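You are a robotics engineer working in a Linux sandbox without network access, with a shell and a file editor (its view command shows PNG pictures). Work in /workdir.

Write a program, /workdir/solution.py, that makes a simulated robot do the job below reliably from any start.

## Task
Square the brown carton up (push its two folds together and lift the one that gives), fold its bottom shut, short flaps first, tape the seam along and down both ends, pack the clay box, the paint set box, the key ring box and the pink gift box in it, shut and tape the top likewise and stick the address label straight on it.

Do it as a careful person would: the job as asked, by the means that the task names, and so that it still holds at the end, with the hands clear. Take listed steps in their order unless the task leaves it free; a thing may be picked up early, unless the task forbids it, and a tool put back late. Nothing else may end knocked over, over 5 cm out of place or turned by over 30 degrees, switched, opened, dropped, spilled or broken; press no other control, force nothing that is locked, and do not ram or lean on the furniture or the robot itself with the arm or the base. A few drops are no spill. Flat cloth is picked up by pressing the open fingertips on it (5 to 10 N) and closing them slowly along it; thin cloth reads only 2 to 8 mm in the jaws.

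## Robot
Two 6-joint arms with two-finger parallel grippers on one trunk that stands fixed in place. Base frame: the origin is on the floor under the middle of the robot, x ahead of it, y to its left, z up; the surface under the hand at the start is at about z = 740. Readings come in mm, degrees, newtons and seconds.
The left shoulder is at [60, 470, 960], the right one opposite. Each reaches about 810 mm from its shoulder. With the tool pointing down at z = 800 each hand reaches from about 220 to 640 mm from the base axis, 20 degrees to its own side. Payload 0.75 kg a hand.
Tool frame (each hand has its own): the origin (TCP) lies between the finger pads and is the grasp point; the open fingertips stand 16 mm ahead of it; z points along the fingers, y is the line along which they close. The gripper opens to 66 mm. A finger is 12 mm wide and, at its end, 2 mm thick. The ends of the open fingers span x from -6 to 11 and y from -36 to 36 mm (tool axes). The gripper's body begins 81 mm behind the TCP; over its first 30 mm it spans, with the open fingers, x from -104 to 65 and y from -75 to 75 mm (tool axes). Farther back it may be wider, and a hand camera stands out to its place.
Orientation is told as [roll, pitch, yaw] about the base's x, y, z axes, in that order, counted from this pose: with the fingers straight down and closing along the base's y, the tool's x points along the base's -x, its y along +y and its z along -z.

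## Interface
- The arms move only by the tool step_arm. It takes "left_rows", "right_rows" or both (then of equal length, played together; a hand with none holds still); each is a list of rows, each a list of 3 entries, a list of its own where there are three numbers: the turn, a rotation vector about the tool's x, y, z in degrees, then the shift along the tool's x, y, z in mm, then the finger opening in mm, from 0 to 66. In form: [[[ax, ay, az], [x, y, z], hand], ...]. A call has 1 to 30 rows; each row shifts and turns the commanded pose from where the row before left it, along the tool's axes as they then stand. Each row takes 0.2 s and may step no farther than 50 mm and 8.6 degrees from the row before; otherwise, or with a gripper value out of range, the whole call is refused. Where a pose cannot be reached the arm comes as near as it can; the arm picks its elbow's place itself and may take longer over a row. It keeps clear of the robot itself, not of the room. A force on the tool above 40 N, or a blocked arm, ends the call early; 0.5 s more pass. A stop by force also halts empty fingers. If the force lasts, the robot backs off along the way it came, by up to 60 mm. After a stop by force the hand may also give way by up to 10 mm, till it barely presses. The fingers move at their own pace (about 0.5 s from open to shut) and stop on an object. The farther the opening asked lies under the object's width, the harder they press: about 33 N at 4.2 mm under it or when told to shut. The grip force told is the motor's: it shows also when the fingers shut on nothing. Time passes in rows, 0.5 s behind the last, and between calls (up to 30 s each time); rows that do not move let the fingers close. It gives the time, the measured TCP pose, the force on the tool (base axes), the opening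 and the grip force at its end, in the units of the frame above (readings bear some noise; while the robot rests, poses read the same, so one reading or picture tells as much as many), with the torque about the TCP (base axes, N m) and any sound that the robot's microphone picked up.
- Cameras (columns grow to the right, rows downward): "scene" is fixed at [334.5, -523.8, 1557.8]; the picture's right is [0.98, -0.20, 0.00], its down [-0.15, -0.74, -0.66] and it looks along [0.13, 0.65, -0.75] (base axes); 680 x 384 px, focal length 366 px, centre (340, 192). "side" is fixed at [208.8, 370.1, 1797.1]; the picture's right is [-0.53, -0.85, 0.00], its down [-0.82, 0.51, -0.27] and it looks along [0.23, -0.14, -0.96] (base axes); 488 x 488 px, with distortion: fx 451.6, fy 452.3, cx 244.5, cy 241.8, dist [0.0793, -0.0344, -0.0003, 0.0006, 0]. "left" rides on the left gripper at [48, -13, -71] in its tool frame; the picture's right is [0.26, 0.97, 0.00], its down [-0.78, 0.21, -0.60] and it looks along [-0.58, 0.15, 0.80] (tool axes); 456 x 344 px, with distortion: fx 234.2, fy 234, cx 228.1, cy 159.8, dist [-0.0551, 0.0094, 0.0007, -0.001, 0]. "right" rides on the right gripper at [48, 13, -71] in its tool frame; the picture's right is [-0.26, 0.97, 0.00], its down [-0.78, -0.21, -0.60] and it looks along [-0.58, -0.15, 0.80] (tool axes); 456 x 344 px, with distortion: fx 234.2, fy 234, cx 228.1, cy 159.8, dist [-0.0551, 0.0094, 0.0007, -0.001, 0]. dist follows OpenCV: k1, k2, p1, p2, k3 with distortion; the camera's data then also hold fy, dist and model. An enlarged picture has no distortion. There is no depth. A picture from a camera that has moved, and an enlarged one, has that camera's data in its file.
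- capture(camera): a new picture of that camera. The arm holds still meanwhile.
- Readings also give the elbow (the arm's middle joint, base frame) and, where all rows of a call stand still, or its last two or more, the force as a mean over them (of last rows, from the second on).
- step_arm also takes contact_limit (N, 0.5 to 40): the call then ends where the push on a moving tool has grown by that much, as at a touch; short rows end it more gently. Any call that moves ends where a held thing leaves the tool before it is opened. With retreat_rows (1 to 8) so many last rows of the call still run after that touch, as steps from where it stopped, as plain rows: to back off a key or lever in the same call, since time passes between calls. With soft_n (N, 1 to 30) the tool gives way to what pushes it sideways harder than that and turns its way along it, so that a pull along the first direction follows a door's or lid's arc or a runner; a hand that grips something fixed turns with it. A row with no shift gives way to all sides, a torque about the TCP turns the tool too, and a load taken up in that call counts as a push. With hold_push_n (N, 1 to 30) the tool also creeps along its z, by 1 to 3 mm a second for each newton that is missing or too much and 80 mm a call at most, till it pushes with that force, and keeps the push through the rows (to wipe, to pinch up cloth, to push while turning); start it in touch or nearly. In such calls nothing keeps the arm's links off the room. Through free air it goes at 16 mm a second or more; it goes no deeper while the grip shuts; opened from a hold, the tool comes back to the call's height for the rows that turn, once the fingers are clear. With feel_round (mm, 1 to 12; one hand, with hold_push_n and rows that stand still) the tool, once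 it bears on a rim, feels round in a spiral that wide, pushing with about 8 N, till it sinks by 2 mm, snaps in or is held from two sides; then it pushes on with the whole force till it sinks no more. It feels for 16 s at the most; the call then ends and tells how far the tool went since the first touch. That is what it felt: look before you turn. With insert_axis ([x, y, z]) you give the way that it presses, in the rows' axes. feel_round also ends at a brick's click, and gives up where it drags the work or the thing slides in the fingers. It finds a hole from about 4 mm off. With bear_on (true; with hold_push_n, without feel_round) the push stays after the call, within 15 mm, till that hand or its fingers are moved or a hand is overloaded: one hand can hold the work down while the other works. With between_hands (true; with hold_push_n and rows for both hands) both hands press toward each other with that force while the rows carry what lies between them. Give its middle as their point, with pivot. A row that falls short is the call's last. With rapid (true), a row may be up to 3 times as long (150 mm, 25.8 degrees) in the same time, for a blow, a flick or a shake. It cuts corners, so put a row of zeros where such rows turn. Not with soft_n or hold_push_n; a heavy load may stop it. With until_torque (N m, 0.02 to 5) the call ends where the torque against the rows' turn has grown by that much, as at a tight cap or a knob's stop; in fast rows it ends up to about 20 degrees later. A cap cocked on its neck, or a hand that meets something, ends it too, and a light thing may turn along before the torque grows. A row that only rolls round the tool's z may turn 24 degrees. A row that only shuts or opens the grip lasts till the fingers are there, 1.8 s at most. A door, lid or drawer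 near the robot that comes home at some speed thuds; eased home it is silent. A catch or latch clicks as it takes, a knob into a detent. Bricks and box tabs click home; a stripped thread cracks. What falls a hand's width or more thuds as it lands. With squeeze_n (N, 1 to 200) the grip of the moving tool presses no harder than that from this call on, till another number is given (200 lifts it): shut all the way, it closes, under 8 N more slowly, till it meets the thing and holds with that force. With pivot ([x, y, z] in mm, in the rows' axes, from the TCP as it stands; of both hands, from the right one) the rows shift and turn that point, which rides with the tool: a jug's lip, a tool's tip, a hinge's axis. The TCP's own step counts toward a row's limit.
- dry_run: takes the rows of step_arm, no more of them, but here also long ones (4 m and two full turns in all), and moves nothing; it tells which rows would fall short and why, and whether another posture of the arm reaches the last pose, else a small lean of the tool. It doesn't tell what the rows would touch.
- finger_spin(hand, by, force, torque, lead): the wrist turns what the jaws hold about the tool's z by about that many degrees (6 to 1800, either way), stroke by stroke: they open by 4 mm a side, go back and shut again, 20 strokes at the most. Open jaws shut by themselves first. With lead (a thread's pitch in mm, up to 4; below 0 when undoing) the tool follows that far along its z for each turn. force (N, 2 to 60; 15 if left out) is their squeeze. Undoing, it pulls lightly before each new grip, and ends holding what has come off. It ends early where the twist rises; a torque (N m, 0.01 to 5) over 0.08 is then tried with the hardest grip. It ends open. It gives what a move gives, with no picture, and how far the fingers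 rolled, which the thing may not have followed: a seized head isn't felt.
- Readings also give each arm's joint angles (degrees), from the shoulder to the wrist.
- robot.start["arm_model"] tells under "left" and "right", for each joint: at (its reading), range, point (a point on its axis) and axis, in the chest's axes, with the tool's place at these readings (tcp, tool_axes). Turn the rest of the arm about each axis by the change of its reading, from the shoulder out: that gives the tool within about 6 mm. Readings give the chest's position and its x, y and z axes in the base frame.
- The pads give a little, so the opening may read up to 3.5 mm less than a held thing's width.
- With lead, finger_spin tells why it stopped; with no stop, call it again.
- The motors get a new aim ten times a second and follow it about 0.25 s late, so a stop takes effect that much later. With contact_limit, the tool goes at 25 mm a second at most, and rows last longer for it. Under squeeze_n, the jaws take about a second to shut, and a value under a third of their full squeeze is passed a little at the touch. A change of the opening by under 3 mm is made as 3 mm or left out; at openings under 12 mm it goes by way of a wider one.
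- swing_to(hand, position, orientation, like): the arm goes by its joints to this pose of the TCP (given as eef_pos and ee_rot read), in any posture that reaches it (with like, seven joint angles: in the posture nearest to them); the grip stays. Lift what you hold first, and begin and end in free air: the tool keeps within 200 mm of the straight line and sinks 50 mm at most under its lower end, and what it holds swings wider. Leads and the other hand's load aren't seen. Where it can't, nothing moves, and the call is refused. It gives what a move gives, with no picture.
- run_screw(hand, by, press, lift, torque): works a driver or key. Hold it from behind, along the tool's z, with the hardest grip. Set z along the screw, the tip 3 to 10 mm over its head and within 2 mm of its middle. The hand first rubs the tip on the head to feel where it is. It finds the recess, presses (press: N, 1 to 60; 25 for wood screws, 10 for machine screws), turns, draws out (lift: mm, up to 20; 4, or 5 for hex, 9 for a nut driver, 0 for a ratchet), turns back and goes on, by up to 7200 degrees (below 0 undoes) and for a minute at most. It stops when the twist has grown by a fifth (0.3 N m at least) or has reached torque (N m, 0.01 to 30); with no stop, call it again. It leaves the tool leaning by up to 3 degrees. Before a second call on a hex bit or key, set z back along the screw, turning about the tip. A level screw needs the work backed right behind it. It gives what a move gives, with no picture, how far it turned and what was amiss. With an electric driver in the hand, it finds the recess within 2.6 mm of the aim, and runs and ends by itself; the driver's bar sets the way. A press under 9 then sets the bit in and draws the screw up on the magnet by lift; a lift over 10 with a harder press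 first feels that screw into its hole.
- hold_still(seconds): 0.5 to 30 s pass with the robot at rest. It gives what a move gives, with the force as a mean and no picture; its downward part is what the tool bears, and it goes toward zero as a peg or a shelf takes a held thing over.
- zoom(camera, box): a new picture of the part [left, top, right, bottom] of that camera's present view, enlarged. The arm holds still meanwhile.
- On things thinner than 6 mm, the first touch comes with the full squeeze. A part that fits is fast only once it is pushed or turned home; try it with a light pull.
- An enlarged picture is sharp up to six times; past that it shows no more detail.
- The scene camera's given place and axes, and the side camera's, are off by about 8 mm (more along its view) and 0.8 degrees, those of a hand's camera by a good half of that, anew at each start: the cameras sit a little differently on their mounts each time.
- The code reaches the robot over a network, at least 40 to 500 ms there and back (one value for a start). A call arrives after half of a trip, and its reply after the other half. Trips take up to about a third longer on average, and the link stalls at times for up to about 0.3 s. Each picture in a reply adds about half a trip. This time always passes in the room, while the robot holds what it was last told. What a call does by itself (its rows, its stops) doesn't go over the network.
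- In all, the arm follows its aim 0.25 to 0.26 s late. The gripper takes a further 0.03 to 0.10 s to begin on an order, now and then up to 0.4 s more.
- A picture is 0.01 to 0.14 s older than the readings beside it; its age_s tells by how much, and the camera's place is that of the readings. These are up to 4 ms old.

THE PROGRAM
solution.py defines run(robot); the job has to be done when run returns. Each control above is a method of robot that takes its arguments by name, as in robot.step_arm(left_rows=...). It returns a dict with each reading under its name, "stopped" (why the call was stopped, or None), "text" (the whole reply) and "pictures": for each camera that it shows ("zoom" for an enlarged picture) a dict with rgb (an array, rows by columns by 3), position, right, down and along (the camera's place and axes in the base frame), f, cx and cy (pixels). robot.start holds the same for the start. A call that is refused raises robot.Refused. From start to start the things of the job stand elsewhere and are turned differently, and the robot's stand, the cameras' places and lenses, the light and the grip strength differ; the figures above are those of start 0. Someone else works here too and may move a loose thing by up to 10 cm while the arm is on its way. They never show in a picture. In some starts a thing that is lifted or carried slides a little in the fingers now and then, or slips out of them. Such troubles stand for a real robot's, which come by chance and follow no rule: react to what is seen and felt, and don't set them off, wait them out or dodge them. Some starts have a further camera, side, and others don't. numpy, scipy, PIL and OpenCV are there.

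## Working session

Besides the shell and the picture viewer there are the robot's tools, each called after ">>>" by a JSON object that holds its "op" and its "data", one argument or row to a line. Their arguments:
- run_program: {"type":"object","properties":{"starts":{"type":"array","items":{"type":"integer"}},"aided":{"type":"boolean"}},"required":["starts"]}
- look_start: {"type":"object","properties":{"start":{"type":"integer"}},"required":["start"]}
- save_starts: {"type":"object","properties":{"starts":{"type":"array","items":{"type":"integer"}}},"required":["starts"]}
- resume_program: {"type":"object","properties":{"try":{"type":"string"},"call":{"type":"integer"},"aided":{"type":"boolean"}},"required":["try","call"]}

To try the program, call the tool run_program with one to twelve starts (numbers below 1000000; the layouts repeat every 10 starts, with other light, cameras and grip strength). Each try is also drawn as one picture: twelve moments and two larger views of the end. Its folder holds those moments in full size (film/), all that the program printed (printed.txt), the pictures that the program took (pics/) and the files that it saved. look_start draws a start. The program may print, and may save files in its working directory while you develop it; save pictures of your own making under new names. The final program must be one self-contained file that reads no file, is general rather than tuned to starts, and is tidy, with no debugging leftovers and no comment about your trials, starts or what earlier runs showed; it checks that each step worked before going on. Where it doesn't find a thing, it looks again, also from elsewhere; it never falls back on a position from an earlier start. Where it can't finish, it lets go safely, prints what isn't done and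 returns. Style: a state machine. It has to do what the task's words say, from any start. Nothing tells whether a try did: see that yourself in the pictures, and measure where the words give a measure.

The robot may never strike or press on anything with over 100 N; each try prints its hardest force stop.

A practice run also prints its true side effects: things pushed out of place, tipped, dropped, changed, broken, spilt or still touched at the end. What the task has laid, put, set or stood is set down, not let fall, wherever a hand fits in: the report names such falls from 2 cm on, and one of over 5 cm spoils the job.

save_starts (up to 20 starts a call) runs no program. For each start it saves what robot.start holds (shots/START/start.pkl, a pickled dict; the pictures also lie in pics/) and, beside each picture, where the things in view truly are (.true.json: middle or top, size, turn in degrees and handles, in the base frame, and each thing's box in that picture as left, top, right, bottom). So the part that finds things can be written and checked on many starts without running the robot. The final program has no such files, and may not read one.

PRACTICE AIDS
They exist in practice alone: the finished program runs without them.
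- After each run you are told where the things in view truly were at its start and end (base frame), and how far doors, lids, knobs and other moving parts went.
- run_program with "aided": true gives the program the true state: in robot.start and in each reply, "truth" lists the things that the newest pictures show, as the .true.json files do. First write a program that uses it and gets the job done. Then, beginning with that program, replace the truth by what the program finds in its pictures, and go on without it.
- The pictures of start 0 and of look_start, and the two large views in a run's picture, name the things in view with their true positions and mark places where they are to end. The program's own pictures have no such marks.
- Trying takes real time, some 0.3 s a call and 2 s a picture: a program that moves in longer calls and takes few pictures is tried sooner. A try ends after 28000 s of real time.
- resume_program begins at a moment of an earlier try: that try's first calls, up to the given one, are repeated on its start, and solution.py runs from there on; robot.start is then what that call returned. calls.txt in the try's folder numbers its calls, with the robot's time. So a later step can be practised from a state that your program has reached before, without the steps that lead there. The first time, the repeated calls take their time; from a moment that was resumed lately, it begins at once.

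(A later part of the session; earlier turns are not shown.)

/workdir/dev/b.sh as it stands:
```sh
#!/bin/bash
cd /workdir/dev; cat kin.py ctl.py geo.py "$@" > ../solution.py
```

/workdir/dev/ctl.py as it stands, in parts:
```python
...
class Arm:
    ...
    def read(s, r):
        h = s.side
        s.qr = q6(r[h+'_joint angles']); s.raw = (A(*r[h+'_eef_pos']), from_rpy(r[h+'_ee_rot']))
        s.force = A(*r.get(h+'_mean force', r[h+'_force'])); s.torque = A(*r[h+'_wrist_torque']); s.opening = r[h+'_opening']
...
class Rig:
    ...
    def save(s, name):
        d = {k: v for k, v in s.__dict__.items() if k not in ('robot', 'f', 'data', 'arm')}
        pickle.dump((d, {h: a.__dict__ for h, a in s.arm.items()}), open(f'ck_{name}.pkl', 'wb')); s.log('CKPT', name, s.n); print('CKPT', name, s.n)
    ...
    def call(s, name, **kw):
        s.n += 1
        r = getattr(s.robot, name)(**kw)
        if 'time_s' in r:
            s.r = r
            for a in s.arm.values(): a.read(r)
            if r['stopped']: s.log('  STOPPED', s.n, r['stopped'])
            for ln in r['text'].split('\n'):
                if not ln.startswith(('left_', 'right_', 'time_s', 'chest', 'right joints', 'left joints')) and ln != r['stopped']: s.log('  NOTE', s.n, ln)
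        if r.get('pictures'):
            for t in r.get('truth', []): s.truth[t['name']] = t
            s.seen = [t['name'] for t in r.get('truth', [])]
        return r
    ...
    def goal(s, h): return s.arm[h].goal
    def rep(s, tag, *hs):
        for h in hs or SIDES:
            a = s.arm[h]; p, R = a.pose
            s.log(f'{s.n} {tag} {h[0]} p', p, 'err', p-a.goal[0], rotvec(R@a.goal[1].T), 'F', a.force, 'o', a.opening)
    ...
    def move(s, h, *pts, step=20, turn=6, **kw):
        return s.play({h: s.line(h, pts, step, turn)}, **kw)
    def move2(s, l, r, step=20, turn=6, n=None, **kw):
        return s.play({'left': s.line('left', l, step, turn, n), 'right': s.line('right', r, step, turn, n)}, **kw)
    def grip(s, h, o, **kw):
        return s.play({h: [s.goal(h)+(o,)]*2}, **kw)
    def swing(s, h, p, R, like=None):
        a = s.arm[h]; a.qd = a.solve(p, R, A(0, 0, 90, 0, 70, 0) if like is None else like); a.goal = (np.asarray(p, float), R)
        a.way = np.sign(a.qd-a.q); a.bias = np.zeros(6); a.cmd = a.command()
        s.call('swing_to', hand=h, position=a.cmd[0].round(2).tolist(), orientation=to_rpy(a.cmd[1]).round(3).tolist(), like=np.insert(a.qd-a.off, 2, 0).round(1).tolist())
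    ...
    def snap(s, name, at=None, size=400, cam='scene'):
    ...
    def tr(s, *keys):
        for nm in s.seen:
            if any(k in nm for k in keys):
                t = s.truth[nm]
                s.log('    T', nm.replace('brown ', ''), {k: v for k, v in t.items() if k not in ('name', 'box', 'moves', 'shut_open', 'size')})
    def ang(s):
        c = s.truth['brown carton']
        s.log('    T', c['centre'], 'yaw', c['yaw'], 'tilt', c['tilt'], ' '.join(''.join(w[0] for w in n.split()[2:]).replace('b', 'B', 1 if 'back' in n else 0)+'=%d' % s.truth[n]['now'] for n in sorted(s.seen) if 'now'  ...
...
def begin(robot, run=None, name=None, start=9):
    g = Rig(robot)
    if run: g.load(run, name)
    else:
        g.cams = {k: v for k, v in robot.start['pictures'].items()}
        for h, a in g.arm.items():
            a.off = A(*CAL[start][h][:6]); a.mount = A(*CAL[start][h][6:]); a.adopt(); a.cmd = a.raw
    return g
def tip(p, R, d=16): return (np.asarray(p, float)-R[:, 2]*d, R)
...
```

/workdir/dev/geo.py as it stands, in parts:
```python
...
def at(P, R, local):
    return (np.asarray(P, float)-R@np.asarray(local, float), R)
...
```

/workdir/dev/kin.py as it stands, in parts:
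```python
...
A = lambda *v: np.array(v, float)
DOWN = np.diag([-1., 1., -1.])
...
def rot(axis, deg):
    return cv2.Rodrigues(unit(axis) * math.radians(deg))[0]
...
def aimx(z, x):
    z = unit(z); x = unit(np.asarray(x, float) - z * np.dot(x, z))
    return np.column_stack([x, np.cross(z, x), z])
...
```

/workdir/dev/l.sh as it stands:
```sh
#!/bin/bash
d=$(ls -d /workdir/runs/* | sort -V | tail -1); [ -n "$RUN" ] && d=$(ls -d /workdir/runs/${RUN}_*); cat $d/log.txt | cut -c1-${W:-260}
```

```bash
cd /workdir/dev
cat dry.py; cat > t17.py <<'EOF'
def run(robot):
    g = begin(robot, '027', 'free'); C = A(400, 60, 860)
    def look(n): g.rep(n, 'left'); g.snap(n, C, 620); g.ang()
    c = g.truth['brown carton']; G = rot(Z, c['yaw']+90); b = g.truth['brown carton back wall']
    P = A(*b['centre'])+G@A(-47, 0, 0)
    R0 = G@aimx(X, Y)
    g.swing('right', A(300, -350, 1050), DOWN)
    g.swing('left', P-G@X*110+Z*100, R0, like=A(60, 0, 120, 80, 90, 0))
    g.move('left', tip(P-G@X*95, R0)+(24,), tip(P, R0), step=12); look('in')
    g.grip('left', 0); look('shut')
    g.move('left', tip(P+A(-10, 20, 25), R0), step=8); look('lift')
    g.move('left', tip(A(400, 80, 980), rot(Y, 45)@R0), step=12, turn=4); look('45')
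    g.move('left', tip(A(455, 80, 945), rot(Y, 90)@R0), step=12, turn=4); look('90')
    g.move('left', tip(A(455, 80, 912), rot(Y, 90)@R0), step=4); look('down')
    g.grip('left', 24); look('open')
    g.move('left', tip(A(455, 80, 1010), rot(Y, 90)@R0), step=10); look('free')
    g.snap('s', C, 500, cam='side'); g.ang(); g.tr('carton')
    g.save('stand')
EOF
./b.sh t17.py; python3 dry.py 9
```

```text
"""kinematic dry run of solution.py with a perfect fake robot"""
import sys,pickle,os,shutil
os.makedirs('/tmp/dry',exist_ok=True); os.chdir('/tmp/dry'); open('log.txt','w')
exec(open('/workdir/solution.py').read())
st=pickle.load(open(f'/workdir/shots/{sys.argv[1] if len(sys.argv)>1 else 9}/start.pkl','rb'))
st['truth']=sum([json.load(open(f))['things'] for f in glob.glob(f'/workdir/shots/{sys.argv[1] if len(sys.argv)>1 else 9}/pics/*.true.json')],[])
class Fake: start=st
def call(s,name,**kw):
    s.n+=1; s.seen=[]
    if name in('step_arm','swing_to'):
        for h,a in s.arm.items():
            a.qr=a.qd-a.off; a.raw=fk(h,a.qr)
            if h+'_rows' in kw or kw.get('hand')==h: print(s.n,name,h,len(kw.get(h+'_rows',[])),a.qd.round(0),a.goal[0])
    return dict(st,pictures={k:st['pictures']['scene'] for k in ('zoom','scene','left','right','side')})
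Rig.call=call; Rig.ang=lambda s:0
run(Fake)
45 swing_to right 0 [ 27. -17. 110.   0.  87.  27.] [ 300. -350. 1050.]
46 swing_to left 0 [ 93.  31. 101. -89.  91.  41.] [239.   36.7 990. ]
47 step_arm left 17 [ 80.  45.  97. -98.  84.  53.] [333.   35.1 890. ]
49 step_arm left 2 [ 80.  45.  97. -98.  84.  53.] [333.   35.1 890. ]
51 step_arm left 5 [ 81.  39. 104. -98.  84.  53.] [323.   55.1 915. ]
53 step_arm left 12 [ 64.  17.  92. -48.  58.  -4.] [388.7  80.3 991.3]
55 step_arm left 12 [ 44.  45.  39.   1.  95. -46.] [455.   80.3 961. ]
57 step_arm left 9 [ 44.  44.  47.   1.  88. -46.] [455.   80.3 928. ]
59 step_arm left 2 [ 44.  44.  47.   1.  88. -46.] [455.   80.3 928. ]Traceback (most recent call last):
  File "/workdir/dev/dry.py", line 16, in <module>
    run(Fake)
    ~~~^^^^^^
  File "<string>", line 277, in run
  File "<string>", line 162, in move
  File "<string>", line 144, in play
  File "<string>", line 99, in row
  File "<string>", line 94, in solve
Unreachable: left [ 455.    80.3 1016.2] [ 0. -0. -1.]
```

```bash
cd /workdir/dev; sed -i "s|g.move('left', tip(A(455, 80, 1010), rot(Y, 90)@R0), step=10)|g.move('left', tip(A(455, 80, 945), rot(Y, 90)@R0), tip(A(455, 100, 1010), rot(X, -25)@rot(Y, 90)@R0), step=10)|" t17.py; ./b.sh t17.py; python3 dry.py 9 | tail -2
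```

```text
61 step_arm left 11 [ 35.  25.  65.  22.  75. -58.] [ 455.   107.  1024.4]
CKPT stand 63
```

>>> {"op": "resume_program", "data": {
  "try": "runs/027_start9",
  "call": 44,
  "aided": true
}}

```text
start 9: the program ran to its end; ended at 97 s after 19 calls; force stops 0; side effects: none; picture: runs/028_start9/film.png
truly, at the start (base frame, mm): brown carton middle [430.0, 100.0, 742.0], turned -90.0 degrees; clay box middle [344.0, 476.0, 765.0], turned 67.0 degrees; brown carton inside top [385.0, 100.0, 818.0], turned -90.0 degrees; paint set box middle [415.0, 441.0, 763.0], turned 60.0 degrees; key ring box middle [487.0, 406.0, 761.0], turned 70.0 degrees; pink gift box middle [559.0, 371.0, 767.0], turned 57.0 degrees; address label middle [469.0, -250.0, 815.0], turned -90.0 degrees; brown carton back bottom flap middle [341.0, -50.0, 751.0], turned to 0.0 degrees (shut 90.0, open 0.0); brown carton back wall middle [430.0, -50.0, 751.0], turned to 178.0 degrees (shut 90.0, open 0.0); brown carton front bottom flap middle [341.0, 100.0, 742.0], turned to 0.0 degrees (shut 90.0, open 0.0); brown carton left bottom flap middle [345.0, 135.0, 748.0], turned to 0.0 degrees (shut 90.0, open 0.0); order ware board middle [449.0, 419.0, 744.0], turned 64.0 degrees; brown carton left wall middle [430.0, 135.0, 748.0], turned to 2.0 degrees (shut 90.0, open 0.0); door lever middle [89.0, 671.0, 1021.0], turned to -0.0 degrees (shut 0.0, open 40.0); brown carton back top flap middle [519.0, -50.0, 751.0], turned to 0.0 degrees (shut 90.0, open 0.0); brown carton front top flap middle [519.0, 100.0, 742.0], turned to 0.0 degrees (shut 90.0, open 0.0)
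truly, at the end (base frame, mm): brown carton middle [396.0, 73.0, 742.0], turned -91.0 degrees; clay box middle [344.0, 476.0, 765.0], turned 67.0 degrees; paint set box middle [415.0, 441.0, 763.0], turned 60.0 degrees; key ring box middle [487.0, 406.0, 761.0], turned 70.0 degrees; pink gift box middle [559.0, 371.0, 767.0], turned 57.0 degrees; address label middle [469.0, -250.0, 815.0], turned -90.0 degrees; brown carton back wall middle [396.0, 34.0, 890.0], turned to 105.0 degrees (shut 90.0, open 0.0); brown carton back bottom flap middle [307.0, 36.0, 890.0], turned to 0.0 degrees (shut 90.0, open 0.0); brown carton back top flap middle [484.0, 32.0, 890.0], turned to 0.0 degrees (shut 90.0, open 0.0); brown carton left wall middle [399.0, 165.0, 817.0], turned to 75.0 degrees (shut 90.0, open 0.0); brown carton left bottom flap middle [314.0, 167.0, 817.0], turned to 0.0 degrees (shut 90.0, open 0.0); brown carton left top flap middle [484.0, 163.0, 817.0], turned to 0.0 degrees (shut 90.0, open 0.0); brown carton right wall middle [393.0, -58.0, 816.0], turned to 75.0 degrees (shut 90.0, open 0.0); brown carton right bottom flap middle [308.0, -56.0, 815.0], turned to -0.0 degrees (shut 90.0, open 0.0); brown carton front bottom flap middle [308.0, 75.0, 742.0], turned to 0.1 degrees (shut 90.0, open 0.0); brown carton right top flap middle [478.0, -60.0, 815.0], turned to -0.0 degrees (shut 90.0, open 0.0)
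truly, parts that move: brown carton back bottom flap turns from 90 (shut) to 0 (open) degrees: 0 at the start, 0 to 0 on the way, 0 at the end; brown carton back wall turns from 90 (shut) to 0 (open) degrees: 178 at the start, 46 to 178 on the way, 105 at the end; brown carton front bottom flap turns from 90 (shut) to 0 (open) degrees: 0 at the start, 0 to 0.1 on the way, 0.1 at the end; brown carton left bottom flap turns from 90 (shut) to 0 (open) degrees: 0 at the start, 0 to 0 on the way, 0 at the end; brown carton left wall turns from 90 (shut) to 0 (open) degrees: 2 at the start, 2 to 134 on the way, 75 at the end; door lever turns from 0 (shut) to 40 (open) degrees: -0 at the start, -0 to -0 on the way, -0 at the end; brown carton back top flap turns from 90 (shut) to 0 (open) degrees: 0 at the start, 0 to 0 on the way, 0 at the end; brown carton front top flap turns from 90 (shut) to 0 (open) degrees: 0 at the start, 0 to 0.1 on the way, 0.1 at the end
CKPT stand 63
```

```bash
cd /workdir/dev; ./l.sh | grep -v NOTE; python3 mos.py 5 320 's0*.jpg'
```

```text
47 in l p [238.7  36.8 906.7] err [-94.3   1.7  16.7] [ 0.6 -0.4  0.2] F [ 0.1 10.  12. ] o 23.9
    T [396.0, 73.0, 742.0] yaw -91.0 tilt 0 Bbf=0 Btf=0 Bw=105 fbf=0 lbf=0 ltf=0 lw=75 rbf=0 rtf=0 rw=75
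49 shut l p [238.7  36.8 906.7] err [-94.3   1.7  16.7] [ 0.7 -0.4  0.2] F [-0.5  7.9 10.4] o 0.0
    T [396.0, 73.0, 742.0] yaw -91.0 tilt 0 Bbf=0 Btf=0 Bw=105 fbf=0 lbf=0 ltf=0 lw=75 rbf=0 rtf=0 rw=75
51 lift l p [228.9  56.8 927.8] err [-94.1   1.7  12.8] [-0.3 -0.1  0.3] F [-0.1 -7.8 -7.1] o 0.0
    T [396.0, 73.0, 742.0] yaw -91.0 tilt 0 Bbf=0 Btf=0 Bw=105 fbf=0 lbf=0 ltf=0 lw=75 rbf=0 rtf=0 rw=75
53 45 l p [ 293.2   84.5 1004.7] err [-95.5   4.2  13.4] [ 0.  -0.1  0. ] F [ 0.6 -1.1 -4.9] o 0.0
    T [396.0, 73.0, 742.0] yaw -91.0 tilt 0 Bbf=0 Btf=0 Bw=105 fbf=0 lbf=0 ltf=0 lw=75 rbf=0 rtf=0 rw=75
55 90 l p [359.1  84.1 973.1] err [-95.9   3.8  12.1] [-0.3 -0.   0.5] F [-6.4  8.  -3. ] o 0.0
    T [396.0, 73.0, 742.0] yaw -91.0 tilt 0 Bbf=0 Btf=0 Bw=105 fbf=0 lbf=0 ltf=0 lw=75 rbf=0 rtf=0 rw=75
57 down l p [359.7  82.8 952.5] err [-95.3   2.5  24.5] [-1.3 -0.7  0.6] F [ 1.4 -1.2  3.6] o 0.0
    T [396.0, 73.0, 742.0] yaw -91.0 tilt 0 Bbf=0 Btf=0 Bw=105 fbf=0 lbf=0 ltf=0 lw=75 rbf=0 rtf=0 rw=75
59 open l p [359.7  82.8 951.6] err [-95.3   2.5  23.6] [-1.2 -0.6  0.5] F [-1.2  1.9  1.7] o 23.9
    T [396.0, 73.0, 742.0] yaw -91.0 tilt 0 Bbf=0 Btf=0 Bw=105 fbf=0 lbf=0 ltf=0 lw=75 rbf=0 rtf=0 rw=75
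61 free l p [ 360.1  110.2 1037.8] err [-94.9   3.2  13.4] [-0.1 -0.3  0.1] F [ 8.8 -8.5  2.1] o 23.9
    T [396.0, 73.0, 742.0] yaw -91.0 tilt 0 Bbf=0 Btf=0 Bw=105 fbf=0 lbf=0 ltf=0 lw=75 rbf=0 rtf=0 rw=75
    T [396.0, 73.0, 742.0] yaw -91.0 tilt 0 Bbf=0 Btf=0 Bw=105 fbf=0 lbf=0 ltf=0 lw=75 rbf=0 rtf=0 rw=75
    T carton {'centre': [396.0, 73.0, 742.0], 'yaw': -91.0, 'tilt': 0, 'foot_top_z': [740.0, 743.0]}
    T carton back wall {'centre': [396.0, 34.0, 890.0], 'axis': [-1.0, 0.02, 0.0], 'pivot': [393.0, -76.0, 888.0], 'now': 105.0}
    T carton back bottom flap {'centre': [307.0, 36.0, 890.0], 'handles': [[276.0, 1.0, 890.0]], 'axis': [-0.02, -1.0, 0.0], 'pivot': [345.0, 35.0, 890.0], 'now': 0.0}
    T carton back top flap {'centre': [484.0, 32.0, 890.0], 'handles': [[514.0, 31.0, 890.0]], 'axis': [0.02, 1.0, 0.0], 'pivot': [446.0, 33.0, 890.0], 'now': 0.0}
    T carton left wall {'centre': [399.0, 165.0, 817.0], 'axis': [-1.0, 0.02, 0.0], 'pivot': [398.0, 144.0, 889.0], 'now': 75.0}
    T carton left bottom flap {'centre': [314.0, 167.0, 817.0], 'handles': [[284.0, 162.0, 840.0]], 'axis': [-0.01, -0.26, 0.97], 'pivot': [352.0, 166.0, 817.0], 'now': 0.0}
    T carton left top flap {'centre': [484.0, 163.0, 817.0], 'handles': [[513.0, 163.0, 817.0]], 'axis': [0.01, 0.26, -0.97], 'pivot': [445.0, 164.0, 817.0], 'now': 0.0}
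    T carton right wall {'centre': [393.0, -58.0, 816.0], 'axis': [-1.0, 0.02, 0.0], 'pivot': [394.0, -37.0, 743.0], 'now': 75.0}
    T carton right bottom flap {'centre': [308.0, -56.0, 815.0], 'handles': [[279.0, -49.0, 792.0]], 'axis': [0.01, 0.26, -0.97], 'pivot': [347.0, -57.0, 815.0], 'now': -0.0}
    T carton front bottom flap {'centre': [308.0, 75.0, 742.0], 'handles': [[279.0, 111.0, 742.0]], 'axis': [0.02, 1.0, 0.0], 'pivot': [346.0, 74.0, 742.0], 'now': 0.1}
    T carton right top flap {'centre': [478.0, -60.0, 815.0], 'handles': [[508.0, -61.0, 815.0]], 'axis': [-0.01, -0.26, 0.97], 'pivot': [440.0, -59.0, 815.0], 'now': -0.0}
CKPT stand 63
/workdir/runs/028_start9 9 (560, 1600, 3)
```

View /workdir/pics/m.png

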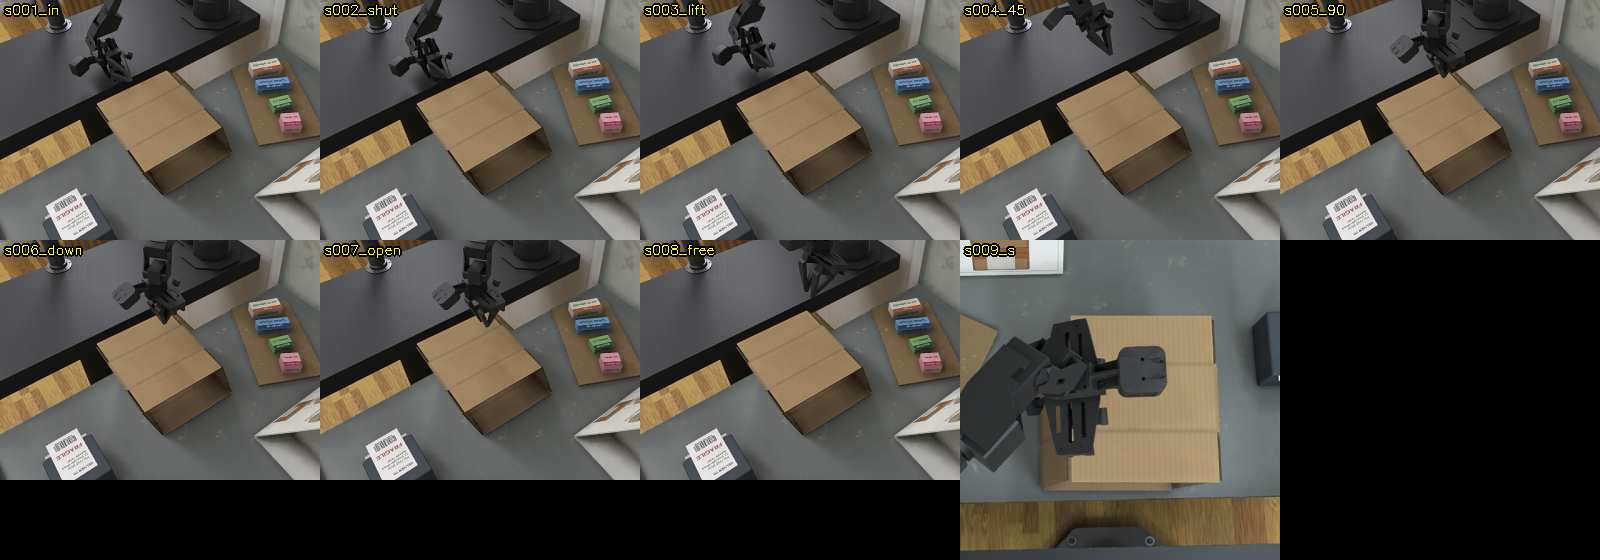

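```bash
cd /workdir/dev; ./l.sh | grep NOTE | cut -c1-500; sed -n '45,49p' ../runs/028*/calls.txt | cut -c1-400
```

```text
  NOTE 47 left hand out of reach, approached as far as the arm can: row 9 (row 9: the arm would meet the robot's body; short by 11.0 mm and 0.0 degrees)
45 74.1 s swing_to
46 76.8 s swing_to
47 79.2 s step_arm
48 79.3 s zoom
49 80.6 s step_arm
```

```bash
cd /workdir/dev; python3 - <<'EOF'
s=open('ctl.py').read()
s=s.replace("""            if r['stopped']:
                for h in paths""","""            if r['stopped'] or 'out of reach' in r['text']:
                for h in paths""")
open('ctl.py','w').write(s)
s=open('t17.py').read()
s=s.replace("R0 = G@aimx(X, Y)","R0 = G@aimx(X, Y); R1 = rot(Y, 8)@R0")
s=s.replace("g.move('left', tip(P-G@X*95, R0)+(24,), tip(P, R0), step=12)","g.move('left', tip(P-G@X*95+Z*5, R1)+(40,), tip(P, R1), tip(P, rot(Y, 5)@R0), step=12)")
s=s.replace("tip(P+A(-10, 20, 25), R0)","tip(P+A(-10, 20, 30), rot(Y, 5)@R0)")
open('t17.py','w').write(s)
s=open('dry.py').read()
s=s.replace("return dict(st,","return dict(st,text='',stopped=None,")
open('dry.py','w').write(s)
EOF
./b.sh t17.py; python3 dry.py 9 | tail -2
```

```text
61 step_arm left 11 [ 35.  25.  65.  22.  75. -58.] [ 455.   107.  1024.4]
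CKPT stand 63
```

>>> {"op": "resume_program", "data": {
  "try": "runs/027_start9",
  "call": 44,
  "aided": true
}}

```text
start 9: the program ran to its end; ended at 98 s after 19 calls; force stops 0; side effects: none; picture: runs/029_start9/film.png
truly, at the start (base frame, mm): brown carton middle [430.0, 100.0, 742.0], turned -90.0 degrees; clay box middle [344.0, 476.0, 765.0], turned 67.0 degrees; brown carton inside top [385.0, 100.0, 818.0], turned -90.0 degrees; paint set box middle [415.0, 441.0, 763.0], turned 60.0 degrees; key ring box middle [487.0, 406.0, 761.0], turned 70.0 degrees; pink gift box middle [559.0, 371.0, 767.0], turned 57.0 degrees; address label middle [469.0, -250.0, 815.0], turned -90.0 degrees; brown carton back bottom flap middle [341.0, -50.0, 751.0], turned to 0.0 degrees (shut 90.0, open 0.0); brown carton back wall middle [430.0, -50.0, 751.0], turned to 178.0 degrees (shut 90.0, open 0.0); brown carton front bottom flap middle [341.0, 100.0, 742.0], turned to 0.0 degrees (shut 90.0, open 0.0); brown carton left bottom flap middle [345.0, 135.0, 748.0], turned to 0.0 degrees (shut 90.0, open 0.0); order ware board middle [449.0, 419.0, 744.0], turned 64.0 degrees; brown carton left wall middle [430.0, 135.0, 748.0], turned to 2.0 degrees (shut 90.0, open 0.0); door lever middle [89.0, 671.0, 1021.0], turned to -0.0 degrees (shut 0.0, open 40.0); brown carton back top flap middle [519.0, -50.0, 751.0], turned to 0.0 degrees (shut 90.0, open 0.0); brown carton front top flap middle [519.0, 100.0, 742.0], turned to 0.0 degrees (shut 90.0, open 0.0)
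truly, at the end (base frame, mm): brown carton middle [304.0, 119.0, 866.0], turned -90.0 degrees; clay box middle [344.0, 476.0, 765.0], turned 67.0 degrees; brown carton inside top [381.0, 119.0, 911.0], turned -90.0 degrees; paint set box middle [415.0, 441.0, 763.0], turned 60.0 degrees; key ring box middle [487.0, 406.0, 761.0], turned 70.0 degrees; pink gift box middle [559.0, 371.0, 767.0], turned 57.0 degrees; address label middle [469.0, -250.0, 815.0], turned -90.0 degrees; brown carton back bottom flap middle [452.0, 79.0, 955.0], turned to 0.3 degrees (shut 90.0, open 0.0); brown carton left bottom flap middle [379.0, 211.0, 951.0], turned to 0.0 degrees (shut 90.0, open 0.0); brown carton right bottom flap middle [377.0, -13.0, 951.0], turned to -0.0 degrees (shut 90.0, open 0.0); brown carton back wall middle [452.0, 79.0, 866.0], turned to 105.7 degrees (shut 90.0, open 0.0); brown carton front bottom flap middle [304.0, 119.0, 955.0], turned to 0.1 degrees (shut 90.0, open 0.0); brown carton left wall middle [379.0, 211.0, 866.0], turned to 74.3 degrees (shut 90.0, open 0.0); brown carton right wall middle [378.0, -13.0, 866.0], turned to 74.3 degrees (shut 90.0, open 0.0); brown carton back top flap middle [452.0, 79.0, 778.0], turned to 0.0 degrees (shut 90.0, open 0.0); brown carton left top flap middle [379.0, 211.0, 782.0], turned to 0.0 degrees (shut 90.0, open 0.0)
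truly, parts that move: brown carton back bottom flap turns from 90 (shut) to 0 (open) degrees: 0 at the start, -2.2 to 0.3 on the way, 0.3 at the end; brown carton back wall turns from 90 (shut) to 0 (open) degrees: 178 at the start, 104.6 to 178 on the way, 105.7 at the end; brown carton front bottom flap turns from 90 (shut) to 0 (open) degrees: 0 at the start, 0 to 0.1 on the way, 0.1 at the end; brown carton left bottom flap turns from 90 (shut) to 0 (open) degrees: 0 at the start, 0 to 0 on the way, 0 at the end; brown carton left wall turns from 90 (shut) to 0 (open) degrees: 2 at the start, 2 to 75.4 on the way, 74.3 at the end; door lever turns from 0 (shut) to 40 (open) degrees: -0 at the start, -0 to -0 on the way, -0 at the end; brown carton back top flap turns from 90 (shut) to 0 (open) degrees: 0 at the start, 0 to 0 on the way, 0 at the end; brown carton front top flap turns from 90 (shut) to 0 (open) degrees: 0 at the start, 0 to 0.1 on the way, 0.1 at the end
CKPT stand 63
```

```bash
cd /workdir/dev; ./l.sh | cut -c1-220; python3 mos.py 5 320 's0*.jpg'
```

```text
47 in l p [333.5  34.8 891.2] err [ 0.4 -0.3 -0.2] [-0.2  0.3  0. ] F [0.  3.1 3.8] o 40.1
    T [396.0, 73.0, 742.0] yaw -91.0 tilt 0 Bbf=0 Btf=0 Bw=105 fbf=0 lbf=0 ltf=0 lw=75 rbf=0 rtf=0 rw=75
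49 shut l p [333.6  35.3 891.4] err [0.5 0.2 0. ] [-0.1 -0.   0.1] F [-0.2  4.   3.6] o 2.9
    T [394.0, 73.0, 743.0] yaw -91.0 tilt 1 Bbf=-2 Btf=0 Bw=105 fbf=0 lbf=0 ltf=0 lw=75 rbf=0 rtf=0 rw=75
51 lift l p [324.1  55.7 920.3] err [ 1.1  0.6 -1.1] [0.  0.1 0.1] F [ 2.  -8.8 -9.1] o 2.9
    T [375.0, 93.0, 769.0] yaw -91.0 tilt 5 Bbf=0 Btf=0 Bw=104 fbf=0 lbf=0 lw=75 rbf=0 rtf=0 rw=75
53 45 l p [389.   80.2 989.1] err [ 0.3 -0.  -2.2] [ 0.5 -0.  -0.3] F [ 1.1 -2.4 -6.9] o 2.9
    T [329.0, 119.0, 839.0] yaw -91.0 tilt 44 Bbf=0 Btf=0 Bw=104 fbf=0 lbf=0 lw=75 rbf=0 rtf=0 rw=75
55 90 l p [456.   81.2 961.6] err [1.  0.9 0.6] [ 0.1 -0.3 -0.1] F [-12.4  12.3  -5.5] o 2.9
    T [306.0, 122.0, 892.0] yaw -90.0 tilt 88 Bbf=0 Btf=0 Bw=105 fbf=0 lbf=0 lw=74 rbf=0 rtf=0 rw=74
57 down l p [455.3  79.  930.8] err [ 0.3 -1.3  2.8] [-0.4 -0.3 -0.4] F [ 14.  -14.8   5. ] o 2.9
    T [304.0, 121.0, 868.0] yaw -90.0 tilt 90 Bbf=0 Btf=0 Bw=105 fbf=0 lbf=0 lw=74 rbf=0 rtf=0 rw=74
59 open l p [455.6  78.7 930.8] err [ 0.6 -1.5  2.8] [-0.5 -0.4 -0.3] F [ 5.8 -5.7  2.1] o 23.9
    T [304.0, 119.0, 866.0] yaw -90.0 tilt 90 Bbf=0 Btf=0 Bw=105 fbf=0 lbf=0 lw=74 rbf=0 rtf=0 rw=74
61 free l p [ 455.1  106.6 1023.2] err [ 0.1 -0.4 -1.2] [ 0.5 -0.2 -0.1] F [13.  -9.6  2.6] o 23.9
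    T [304.0, 119.0, 866.0] yaw -90.0 tilt 90 Bbf=0 Btf=0 Bw=105 fbf=0 lbf=0 ltf=0 lw=74 rbf=0 rw=74
    T [304.0, 119.0, 866.0] yaw -90.0 tilt 90 Bbf=0 Btf=0 Bw=105 fbf=0 lbf=0 ltf=0 lw=74 rbf=0 rw=74
    T carton {'centre': [304.0, 119.0, 866.0], 'yaw': -90.0, 'tilt': 90, 'foot_top_z': [816.0, 917.0]}
    T carton inside {'top': [381.0, 119.0, 911.0], 'yaw': -90.0}
    T carton back bottom flap {'centre': [452.0, 79.0, 955.0], 'handles': [[452.0, 43.0, 985.0]], 'axis': [0.0, -1.0, 0.0], 'pivot': [452.0, 79.0, 917.0], 'now': 0.3}
    T carton left bottom flap {'centre': [379.0, 211.0, 951.0], 'handles': [[402.0, 204.0, 981.0]], 'axis': [0.96, -0.27, 0.0], 'pivot': [379.0, 211.0, 913.0], 'now': 0.0}
    T carton right bottom flap {'centre': [377.0, -13.0, 951.0], 'handles': [[354.0, -6.0, 981.0]], 'axis': [-0.96, 0.27, 0.0], 'pivot': [377.0, -13.0, 913.0], 'now': -0.0}
    T carton back wall {'centre': [452.0, 79.0, 866.0], 'axis': [0.0, 0.0, 1.0], 'pivot': [450.0, -31.0, 866.0], 'now': 105.7}
    T carton front bottom flap {'centre': [304.0, 119.0, 955.0], 'handles': [[304.0, 155.0, 985.0]], 'axis': [0.0, 1.0, 0.0], 'pivot': [304.0, 119.0, 917.0], 'now': 0.1}
    T carton left wall {'centre': [379.0, 211.0, 866.0], 'axis': [0.0, 0.0, 1.0], 'pivot': [451.0, 189.0, 866.0], 'now': 74.3}
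    T carton right wall {'centre': [378.0, -13.0, 866.0], 'axis': [0.0, 0.0, 1.0], 'pivot': [306.0, 9.0, 866.0], 'now': 74.3}
    T carton back top flap {'centre': [452.0, 79.0, 778.0], 'handles': [[452.0, 79.0, 748.0]], 'axis': [0.0, 1.0, 0.0], 'pivot': [452.0, 79.0, 816.0], 'now': 0.0}
    T carton left top flap {'centre': [379.0, 211.0, 782.0], 'handles': [[379.0, 211.0, 752.0]], 'axis': [-0.96, 0.27, 0.0], 'pivot': [379.0, 211.0, 820.0], 'now': 0.0}
CKPT stand 63
/workdir/runs/029_start9 9 (560, 1600, 3)
```

View /workdir/pics/m.png

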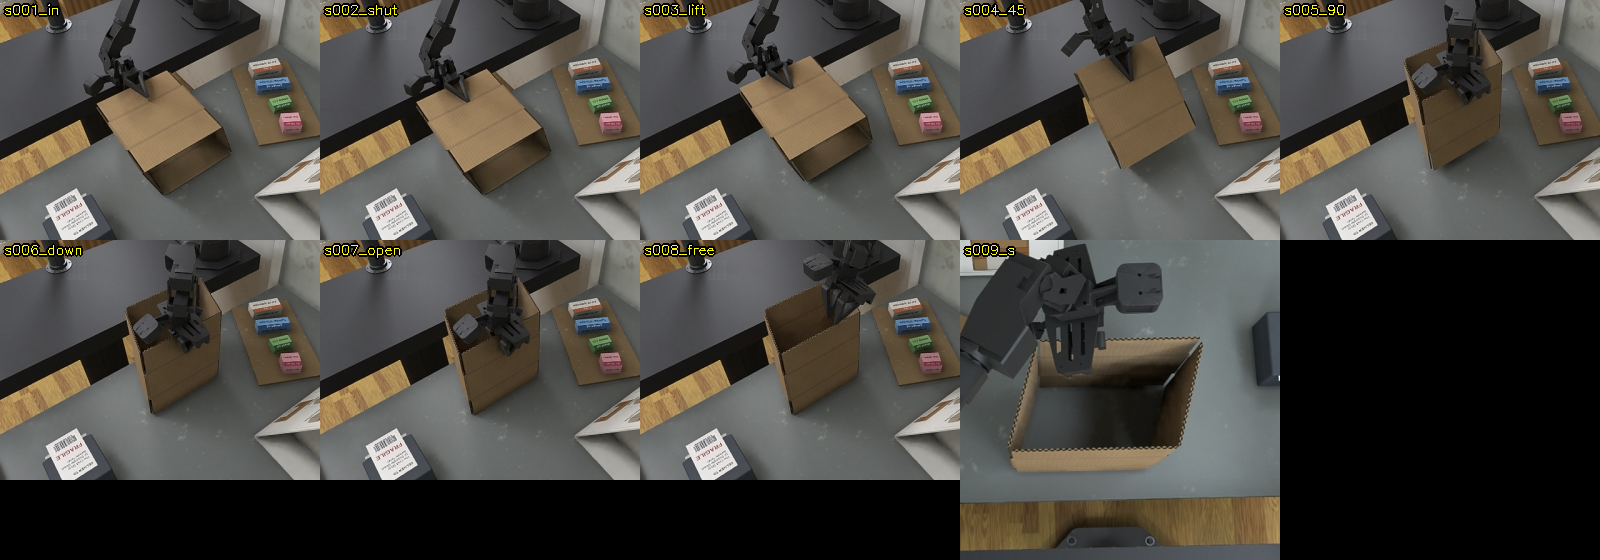

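```bash
cd /workdir/dev
cat > t18.py <<'EOF'
def run(robot):
    g = begin(robot, '029', 'stand'); C = A(380, 99, 930)
    def look(n): g.rep(n); g.snap(n, C, 480, cam='side'); g.ang()
    O = A(378, 99, 913.5)
    def w(al, r=45, out=4.5, tilt=None):
        a = math.radians(al); res = []
        t = np.interp(al, [0, 90, 130], [35, 35, 20]) if tilt is None else tilt
        for sg in (1, -1):
            R = rot(X, -sg*t)@DOWN
            res.append(at(O+A(0, sg*(110-r*math.sin(a)+out*math.cos(a)), r*math.cos(a)+out*math.sin(a)), R, (0, sg*2, 16))+(0,))
        return res
    def go(ws, **kw): g.move2([x[0] for x in ws], [x[1] for x in ws], **kw)
    s = w(0, out=40)
    g.move('left', (g.goal('left')[0]+A(-30, 80, 40),))
    g.swing('left', s[0][0]+Z*70, s[0][1], like=A(30, 0, 100, 30, 70, 30)); g.swing('right', s[1][0]+Z*70, s[1][1], like=A(50, 0, 100, 30, 70, 30))
    go([s, w(0, out=8)], step=10); look('at')
    last = 0
    for al in (30, 60, 90):
        go([w(a) for a in np.arange(last+5, al+1, 5)]); look(f'a{al}'); last = al
    g.save('a90')
    go([w(a) for a in np.arange(85, 19, -5)]); look('back20')
    go([w(a) for a in np.arange(25, 136, 5)]); look('a135')
    go([w(a) for a in np.arange(130, 39, -5)]); look('back40')
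    g.move2([(g.goal('left')[0]+A(0, 40, 70),)], [(g.goal('right')[0]+A(0, -40, 70),)]); look('free'); g.snap('sc', C, 500); g.tr('bottom', 'wall')
    g.save('free')
EOF
./b.sh t18.py; python3 dry.py 9
```

```text
64 step_arm left 5 [ 28.  11.  79.  23.  78. -64.] [ 425.   187.  1064.4]
65 swing_to left 0 [ 17.  -4. 105.  35.  71.   8.] [ 378.   256.5 1042.8]
66 swing_to right 0 [43. 15. 80. 28. 62. 35.] [ 378.   -58.5 1042.8]
67 step_arm left 11 [ 22.   2. 112.  39.  58.   4.] [378.  224.5 972.8]
67 step_arm right 11 [46. 22. 83. 30. 52. 32.] [378.  -26.5 972.8]
69 step_arm left 6 [ 26.   4. 110.  39.  55.   7.] [378.  197.9 969. ]
69 step_arm right 6 [48. 26. 78. 29. 53. 35.] [378.    0.1 969. ]
71 step_arm left 6 [ 29.   7. 110.  39.  52.   7.] [378.  179.8 954.2]
71 step_arm right 6 [50. 29. 75. 28. 51. 36.] [378.   18.2 954.2]
73 step_arm left 6 [ 30.   9. 111.  41.  49.   5.] [378.  171.5 932.3]
73 step_arm right 6 [50. 32. 75. 29. 49. 35.] [378.   26.5 932.3]
CKPT a90 74
75 step_arm left 14 [ 25.   3. 110.  39.  56.   6.] [378.  205.4 971.6]
75 step_arm right 14 [48. 25. 79. 29. 53. 34.] [378.   -7.4 971.6]
77 step_arm left 23 [ 35.  14. 106.  21.  50.  23.] [378.  177.6 900.6]
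77 step_arm right 23 [53. 39. 64. 14. 62. 48.] [378.   20.4 900.6]
79 step_arm left 19 [ 27.   5. 110.  39.  55.   7.] [378.  191.1 965.1]
79 step_arm right 19 [49. 27. 76. 29. 52. 36.] [378.    6.9 965.1]
81 step_arm left 5 [ 21.  -2. 104.  35.  68.  11.] [ 378.   231.1 1035.1]
81 step_arm right 5 [45. 19. 76. 27. 62. 37.] [ 378.   -33.1 1035.1]
CKPT free 83
```

>>> {"op": "resume_program", "data": {
  "try": "runs/029_start9",
  "call": 63,
  "aided": true
}}

```text
start 9: the program ran to its end; ended at 129 s after 20 calls; force stops 1, the hardest at 40 N; side effects: none; picture: runs/030_start9/film.png
truly, at the start (base frame, mm): brown carton middle [430.0, 100.0, 742.0], turned -90.0 degrees; clay box middle [344.0, 476.0, 765.0], turned 67.0 degrees; brown carton inside top [385.0, 100.0, 818.0], turned -90.0 degrees; paint set box middle [415.0, 441.0, 763.0], turned 60.0 degrees; key ring box middle [487.0, 406.0, 761.0], turned 70.0 degrees; pink gift box middle [559.0, 371.0, 767.0], turned 57.0 degrees; address label middle [469.0, -250.0, 815.0], turned -90.0 degrees; brown carton back bottom flap middle [341.0, -50.0, 751.0], turned to 0.0 degrees (shut 90.0, open 0.0); brown carton back wall middle [430.0, -50.0, 751.0], turned to 178.0 degrees (shut 90.0, open 0.0); brown carton front bottom flap middle [341.0, 100.0, 742.0], turned to 0.0 degrees (shut 90.0, open 0.0); brown carton left bottom flap middle [345.0, 135.0, 748.0], turned to 0.0 degrees (shut 90.0, open 0.0); order ware board middle [449.0, 419.0, 744.0], turned 64.0 degrees; brown carton left wall middle [430.0, 135.0, 748.0], turned to 2.0 degrees (shut 90.0, open 0.0); door lever middle [89.0, 671.0, 1021.0], turned to -0.0 degrees (shut 0.0, open 40.0); brown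 carton back top flap middle [519.0, -50.0, 751.0], turned to 0.0 degrees (shut 90.0, open 0.0); brown carton front top flap middle [519.0, 100.0, 742.0], turned to 0.0 degrees (shut 90.0, open 0.0)
truly, at the end (base frame, mm): brown carton middle [303.0, 100.0, 866.0], turned -45.0 degrees; clay box middle [344.0, 476.0, 765.0], turned 67.0 degrees; brown carton inside top [357.0, 154.0, 911.0], turned -45.0 degrees; paint set box middle [415.0, 441.0, 763.0], turned 60.0 degrees; key ring box middle [487.0, 406.0, 761.0], turned 70.0 degrees; pink gift box middle [559.0, 371.0, 767.0], turned 57.0 degrees; address label middle [469.0, -250.0, 815.0], turned -90.0 degrees; brown carton left bottom flap middle [300.0, 193.0, 951.0], turned to 4.2 degrees (shut 90.0, open 0.0); brown carton right bottom flap middle [455.0, 39.0, 951.0], turned to 4.5 degrees (shut 90.0, open 0.0); brown carton back bottom flap middle [453.0, 133.0, 955.0], turned to -0.6 degrees (shut 90.0, open 0.0); brown carton front bottom flap middle [302.0, 99.0, 955.0], turned to -1.2 degrees (shut 90.0, open 0.0); brown carton left wall middle [299.0, 195.0, 866.0], turned to 56.3 degrees (shut 90.0, open 0.0); brown carton right wall middle [456.0, 37.0, 866.0], turned to 56.3 degrees (shut 90.0, open 0.0); brown carton back wall middle [452.0, 132.0, 866.0], turned to 123.7 degrees (shut 90.0, open 0.0); brown carton left top flap middle [299.0, 195.0, 782.0], turned to 0.0 degrees (shut 90.0, open 0.0); brown carton right top flap middle [456.0, 36.0, 782.0], turned to -0.0 degrees (shut 90.0, open 0.0)
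truly, parts that move: brown carton back bottom flap turns from 90 (shut) to 0 (open) degrees: 0 at the start, -2.4 to 0.3 on the way, -0.6 at the end; brown carton back wall turns from 90 (shut) to 0 (open) degrees: 178 at the start, 104.6 to 178 on the way, 123.7 at the end; brown carton front bottom flap turns from 90 (shut) to 0 (open) degrees: 0 at the start, -4.5 to 0.1 on the way, -1.2 at the end; brown carton left bottom flap turns from 90 (shut) to 0 (open) degrees: 0 at the start, 0 to 13.6 on the way, 4.2 at the end; brown carton left wall turns from 90 (shut) to 0 (open) degrees: 2 at the start, 2 to 75.4 on the way, 56.3 at the end; door lever turns from 0 (shut) to 40 (open) degrees: -0 at the start, -0 to -0 on the way, -0 at the end; brown carton back top flap turns from 90 (shut) to 0 (open) degrees: 0 at the start, 0 to 0 on the way, 0 at the end; brown carton front top flap turns from 90 (shut) to 0 (open) degrees: 0 at the start, 0 to 1.4 on the way, 1.4 at the end
CKPT a90 74
CKPT free 83
```

```bash
cd /workdir/dev; ./l.sh | cut -c1-220; python3 mos.py 5 320 's0*.jpg'
```

```text
67 at l p [376.6 225.7 970.5] err [-1.4  1.2 -2.3] [0.3 0.6 0.1] F [-5.6  2.7  0. ] o 0.0
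67 at r p [377.2 -28.1 971.7] err [-0.8 -1.6 -1.1] [-0.2  0.1 -0.2] F [-7.2 -7.9 -2.4] o 0.0
    T [304.0, 119.0, 866.0] yaw -90.0 tilt 90 Bbf=0 Bw=105 fbf=0 lbf=0 ltf=0 lw=74 rbf=0 rtf=0 rw=74
69 a30 l p [385.  210.3 966.8] err [ 7.  12.4 -2.2] [0.5 0.2 1.3] F [-5.1 10.8  0.8] o 0.0
69 a30 r p [390.  -10.4 969.9] err [ 12.  -10.5   0.9] [-0.6 -0.1 -1.4] F [ -6.5 -13.1   1.7] o 0.0
    T [309.0, 115.0, 866.0] yaw -85.0 tilt 90 Bbf=-2 Bw=106 fbf=-1 lbf=13 ltf=0 lw=73 rbf=15 rtf=0 rw=73
71 a60 l p [380.2 183.3 952.3] err [ 2.2  3.5 -1.8] [0.4 0.3 0.4] F [-4.6  5.6  1.1] o 0.0
71 a60 r p [383.2  15.5 956. ] err [ 5.2 -2.7  1.9] [ 0.1 -0.3 -0.5] F [-2.  -2.6  1.5] o 0.0
    T [318.0, 115.0, 866.0] yaw -55.0 tilt 90 Bbf=-2 Bw=140 fbf=-2 lbf=5 ltf=0 lw=39 rbf=5 rtf=0 rw=39
73 a90 l p [380.8 174.5 932.6] err [2.8 3.  0.4] [ 0.1 -0.2  0.7] F [1.4 1.7 4. ] o 0.0
73 a90 r p [381.9  23.4 933.9] err [ 3.9 -3.1  1.6] [ 0.1 -0.1 -0.2] F [1.1 0.8 3.8] o 0.0
    T [311.0, 117.0, 866.0] yaw -50.0 tilt 90 Bbf=-2 Bw=147 fbf=-2 lbf=4 ltf=0 lw=32 rbf=4 rtf=0 rw=32
CKPT a90 74
75 back20 l p [377.3 204.7 972.2] err [-0.7 -0.6  0.6] [-0.1 -0.2 -0. ] F [ 7.5 -3.8 -0.5] o 0.0
75 back20 r p [377.8  -7.4 969.4] err [-0.2 -0.  -2.2] [-0.2  0.  -0.1] F [ 9.1 11.2 -1.3] o 0.0
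    T [301.0, 81.0, 870.0] yaw -46.0 tilt 91 Bbf=-1 Bw=129 fbf=-1 lbf=4 ltf=0 lw=50 rbf=4 rtf=0 rw=50
  STOPPED 77 stopped in row 23 (left hand): the force on the tool passed its limit at 40 N (the readings are from after the stop); the commanded pose is now the measured one
  NOTE 77 stops so far: 1, the hardest at 40 N
77 a135 l p [380.3 167.6 929.7] err [0. 0. 0.] [0. 0. 0.] F [-2.1  2.   1.7] o 0.0
77 a135 r p [382.3  26.9 931.8] err [0. 0. 0.] [0. 0. 0.] F [-3.3 -4.1  0.1] o 0.0
    T [302.0, 108.0, 866.0] yaw -41.0 tilt 90 Bbf=-2 Bw=146 fbf=-4 lbf=7 ltf=0 lw=33 rbf=4 rtf=0 rw=33
  NOTE 79 stops so far: 1, the hardest at 40 N
79 back40 l p [378.9 190.7 966.5] err [ 0.9 -0.3  1.4] [-0.3 -0.3  0.3] F [ 8.3 -4.  -2. ] o 0.0
79 back40 r p [377.2   7.5 960.8] err [-0.8  0.6 -4.3] [-0.4  0.2 -0. ] F [ 8.4 11.7 -2. ] o 0.0
    T [299.0, 98.0, 868.0] yaw -43.0 tilt 88 Bbf=-1 Bw=132 fbf=-1 lbf=4 ltf=0 lw=47 rbf=4 rtf=0 rw=47
  NOTE 81 stops so far: 1, the hardest at 40 N
81 free l p [ 376.5  229.5 1035.3] err [-1.5 -1.5  0.2] [0.1 0.2 0.1] F [ 1.7 -0.8 -4.8] o 0.0
81 free r p [ 377.5  -32.  1030.3] err [-0.5  1.  -4.8] [-0.5  0.4 -0. ] F [ 1.1  2.4 -5. ] o 0.0
    T [303.0, 100.0, 866.0] yaw -45.0 tilt 90 Bbf=0 Bw=123 fbf=-1 lbf=4 ltf=0 lw=56 rbf=4 rtf=0 rw=56
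    T carton left bottom flap {'centre': [300.0, 193.0, 951.0], 'handles': [[324.0, 195.0, 981.0]], 'axis': [0.98, 0.2, 0.0], 'pivot': [299.0, 195.0, 913.0], 'now': 4.2}
    T carton right bottom flap {'centre': [455.0, 39.0, 951.0], 'handles': [[431.0, 37.0, 981.0]], 'axis': [-0.98, -0.2, 0.0], 'pivot': [456.0, 36.0, 913.0], 'now': 4.5}
    T carton back bottom flap {'centre': [453.0, 133.0, 955.0], 'handles': [[478.0, 108.0, 985.0]], 'axis': [0.71, -0.71, 0.0], 'pivot': [452.0, 132.0, 917.0], 'now': -0.6}
    T carton front bottom flap {'centre': [302.0, 99.0, 955.0], 'handles': [[277.0, 124.0, 985.0]], 'axis': [-0.71, 0.71, 0.0], 'pivot': [303.0, 100.0, 917.0], 'now': -1.2}
    T carton left wall {'centre': [299.0, 195.0, 866.0], 'axis': [0.0, 0.0, 1.0], 'pivot': [373.0, 209.0, 866.0], 'now': 56.3}
    T carton right wall {'centre': [456.0, 37.0, 866.0], 'axis': [0.0, 0.0, 1.0], 'pivot': [382.0, 23.0, 866.0], 'now': 56.3}
    T carton back wall {'centre': [452.0, 132.0, 866.0], 'axis': [0.0, 0.0, 1.0], 'pivot': [529.0, 53.0, 866.0], 'now': 123.7}
CKPT free 83
/workdir/runs/030_start9 9 (640, 1600, 3)
```

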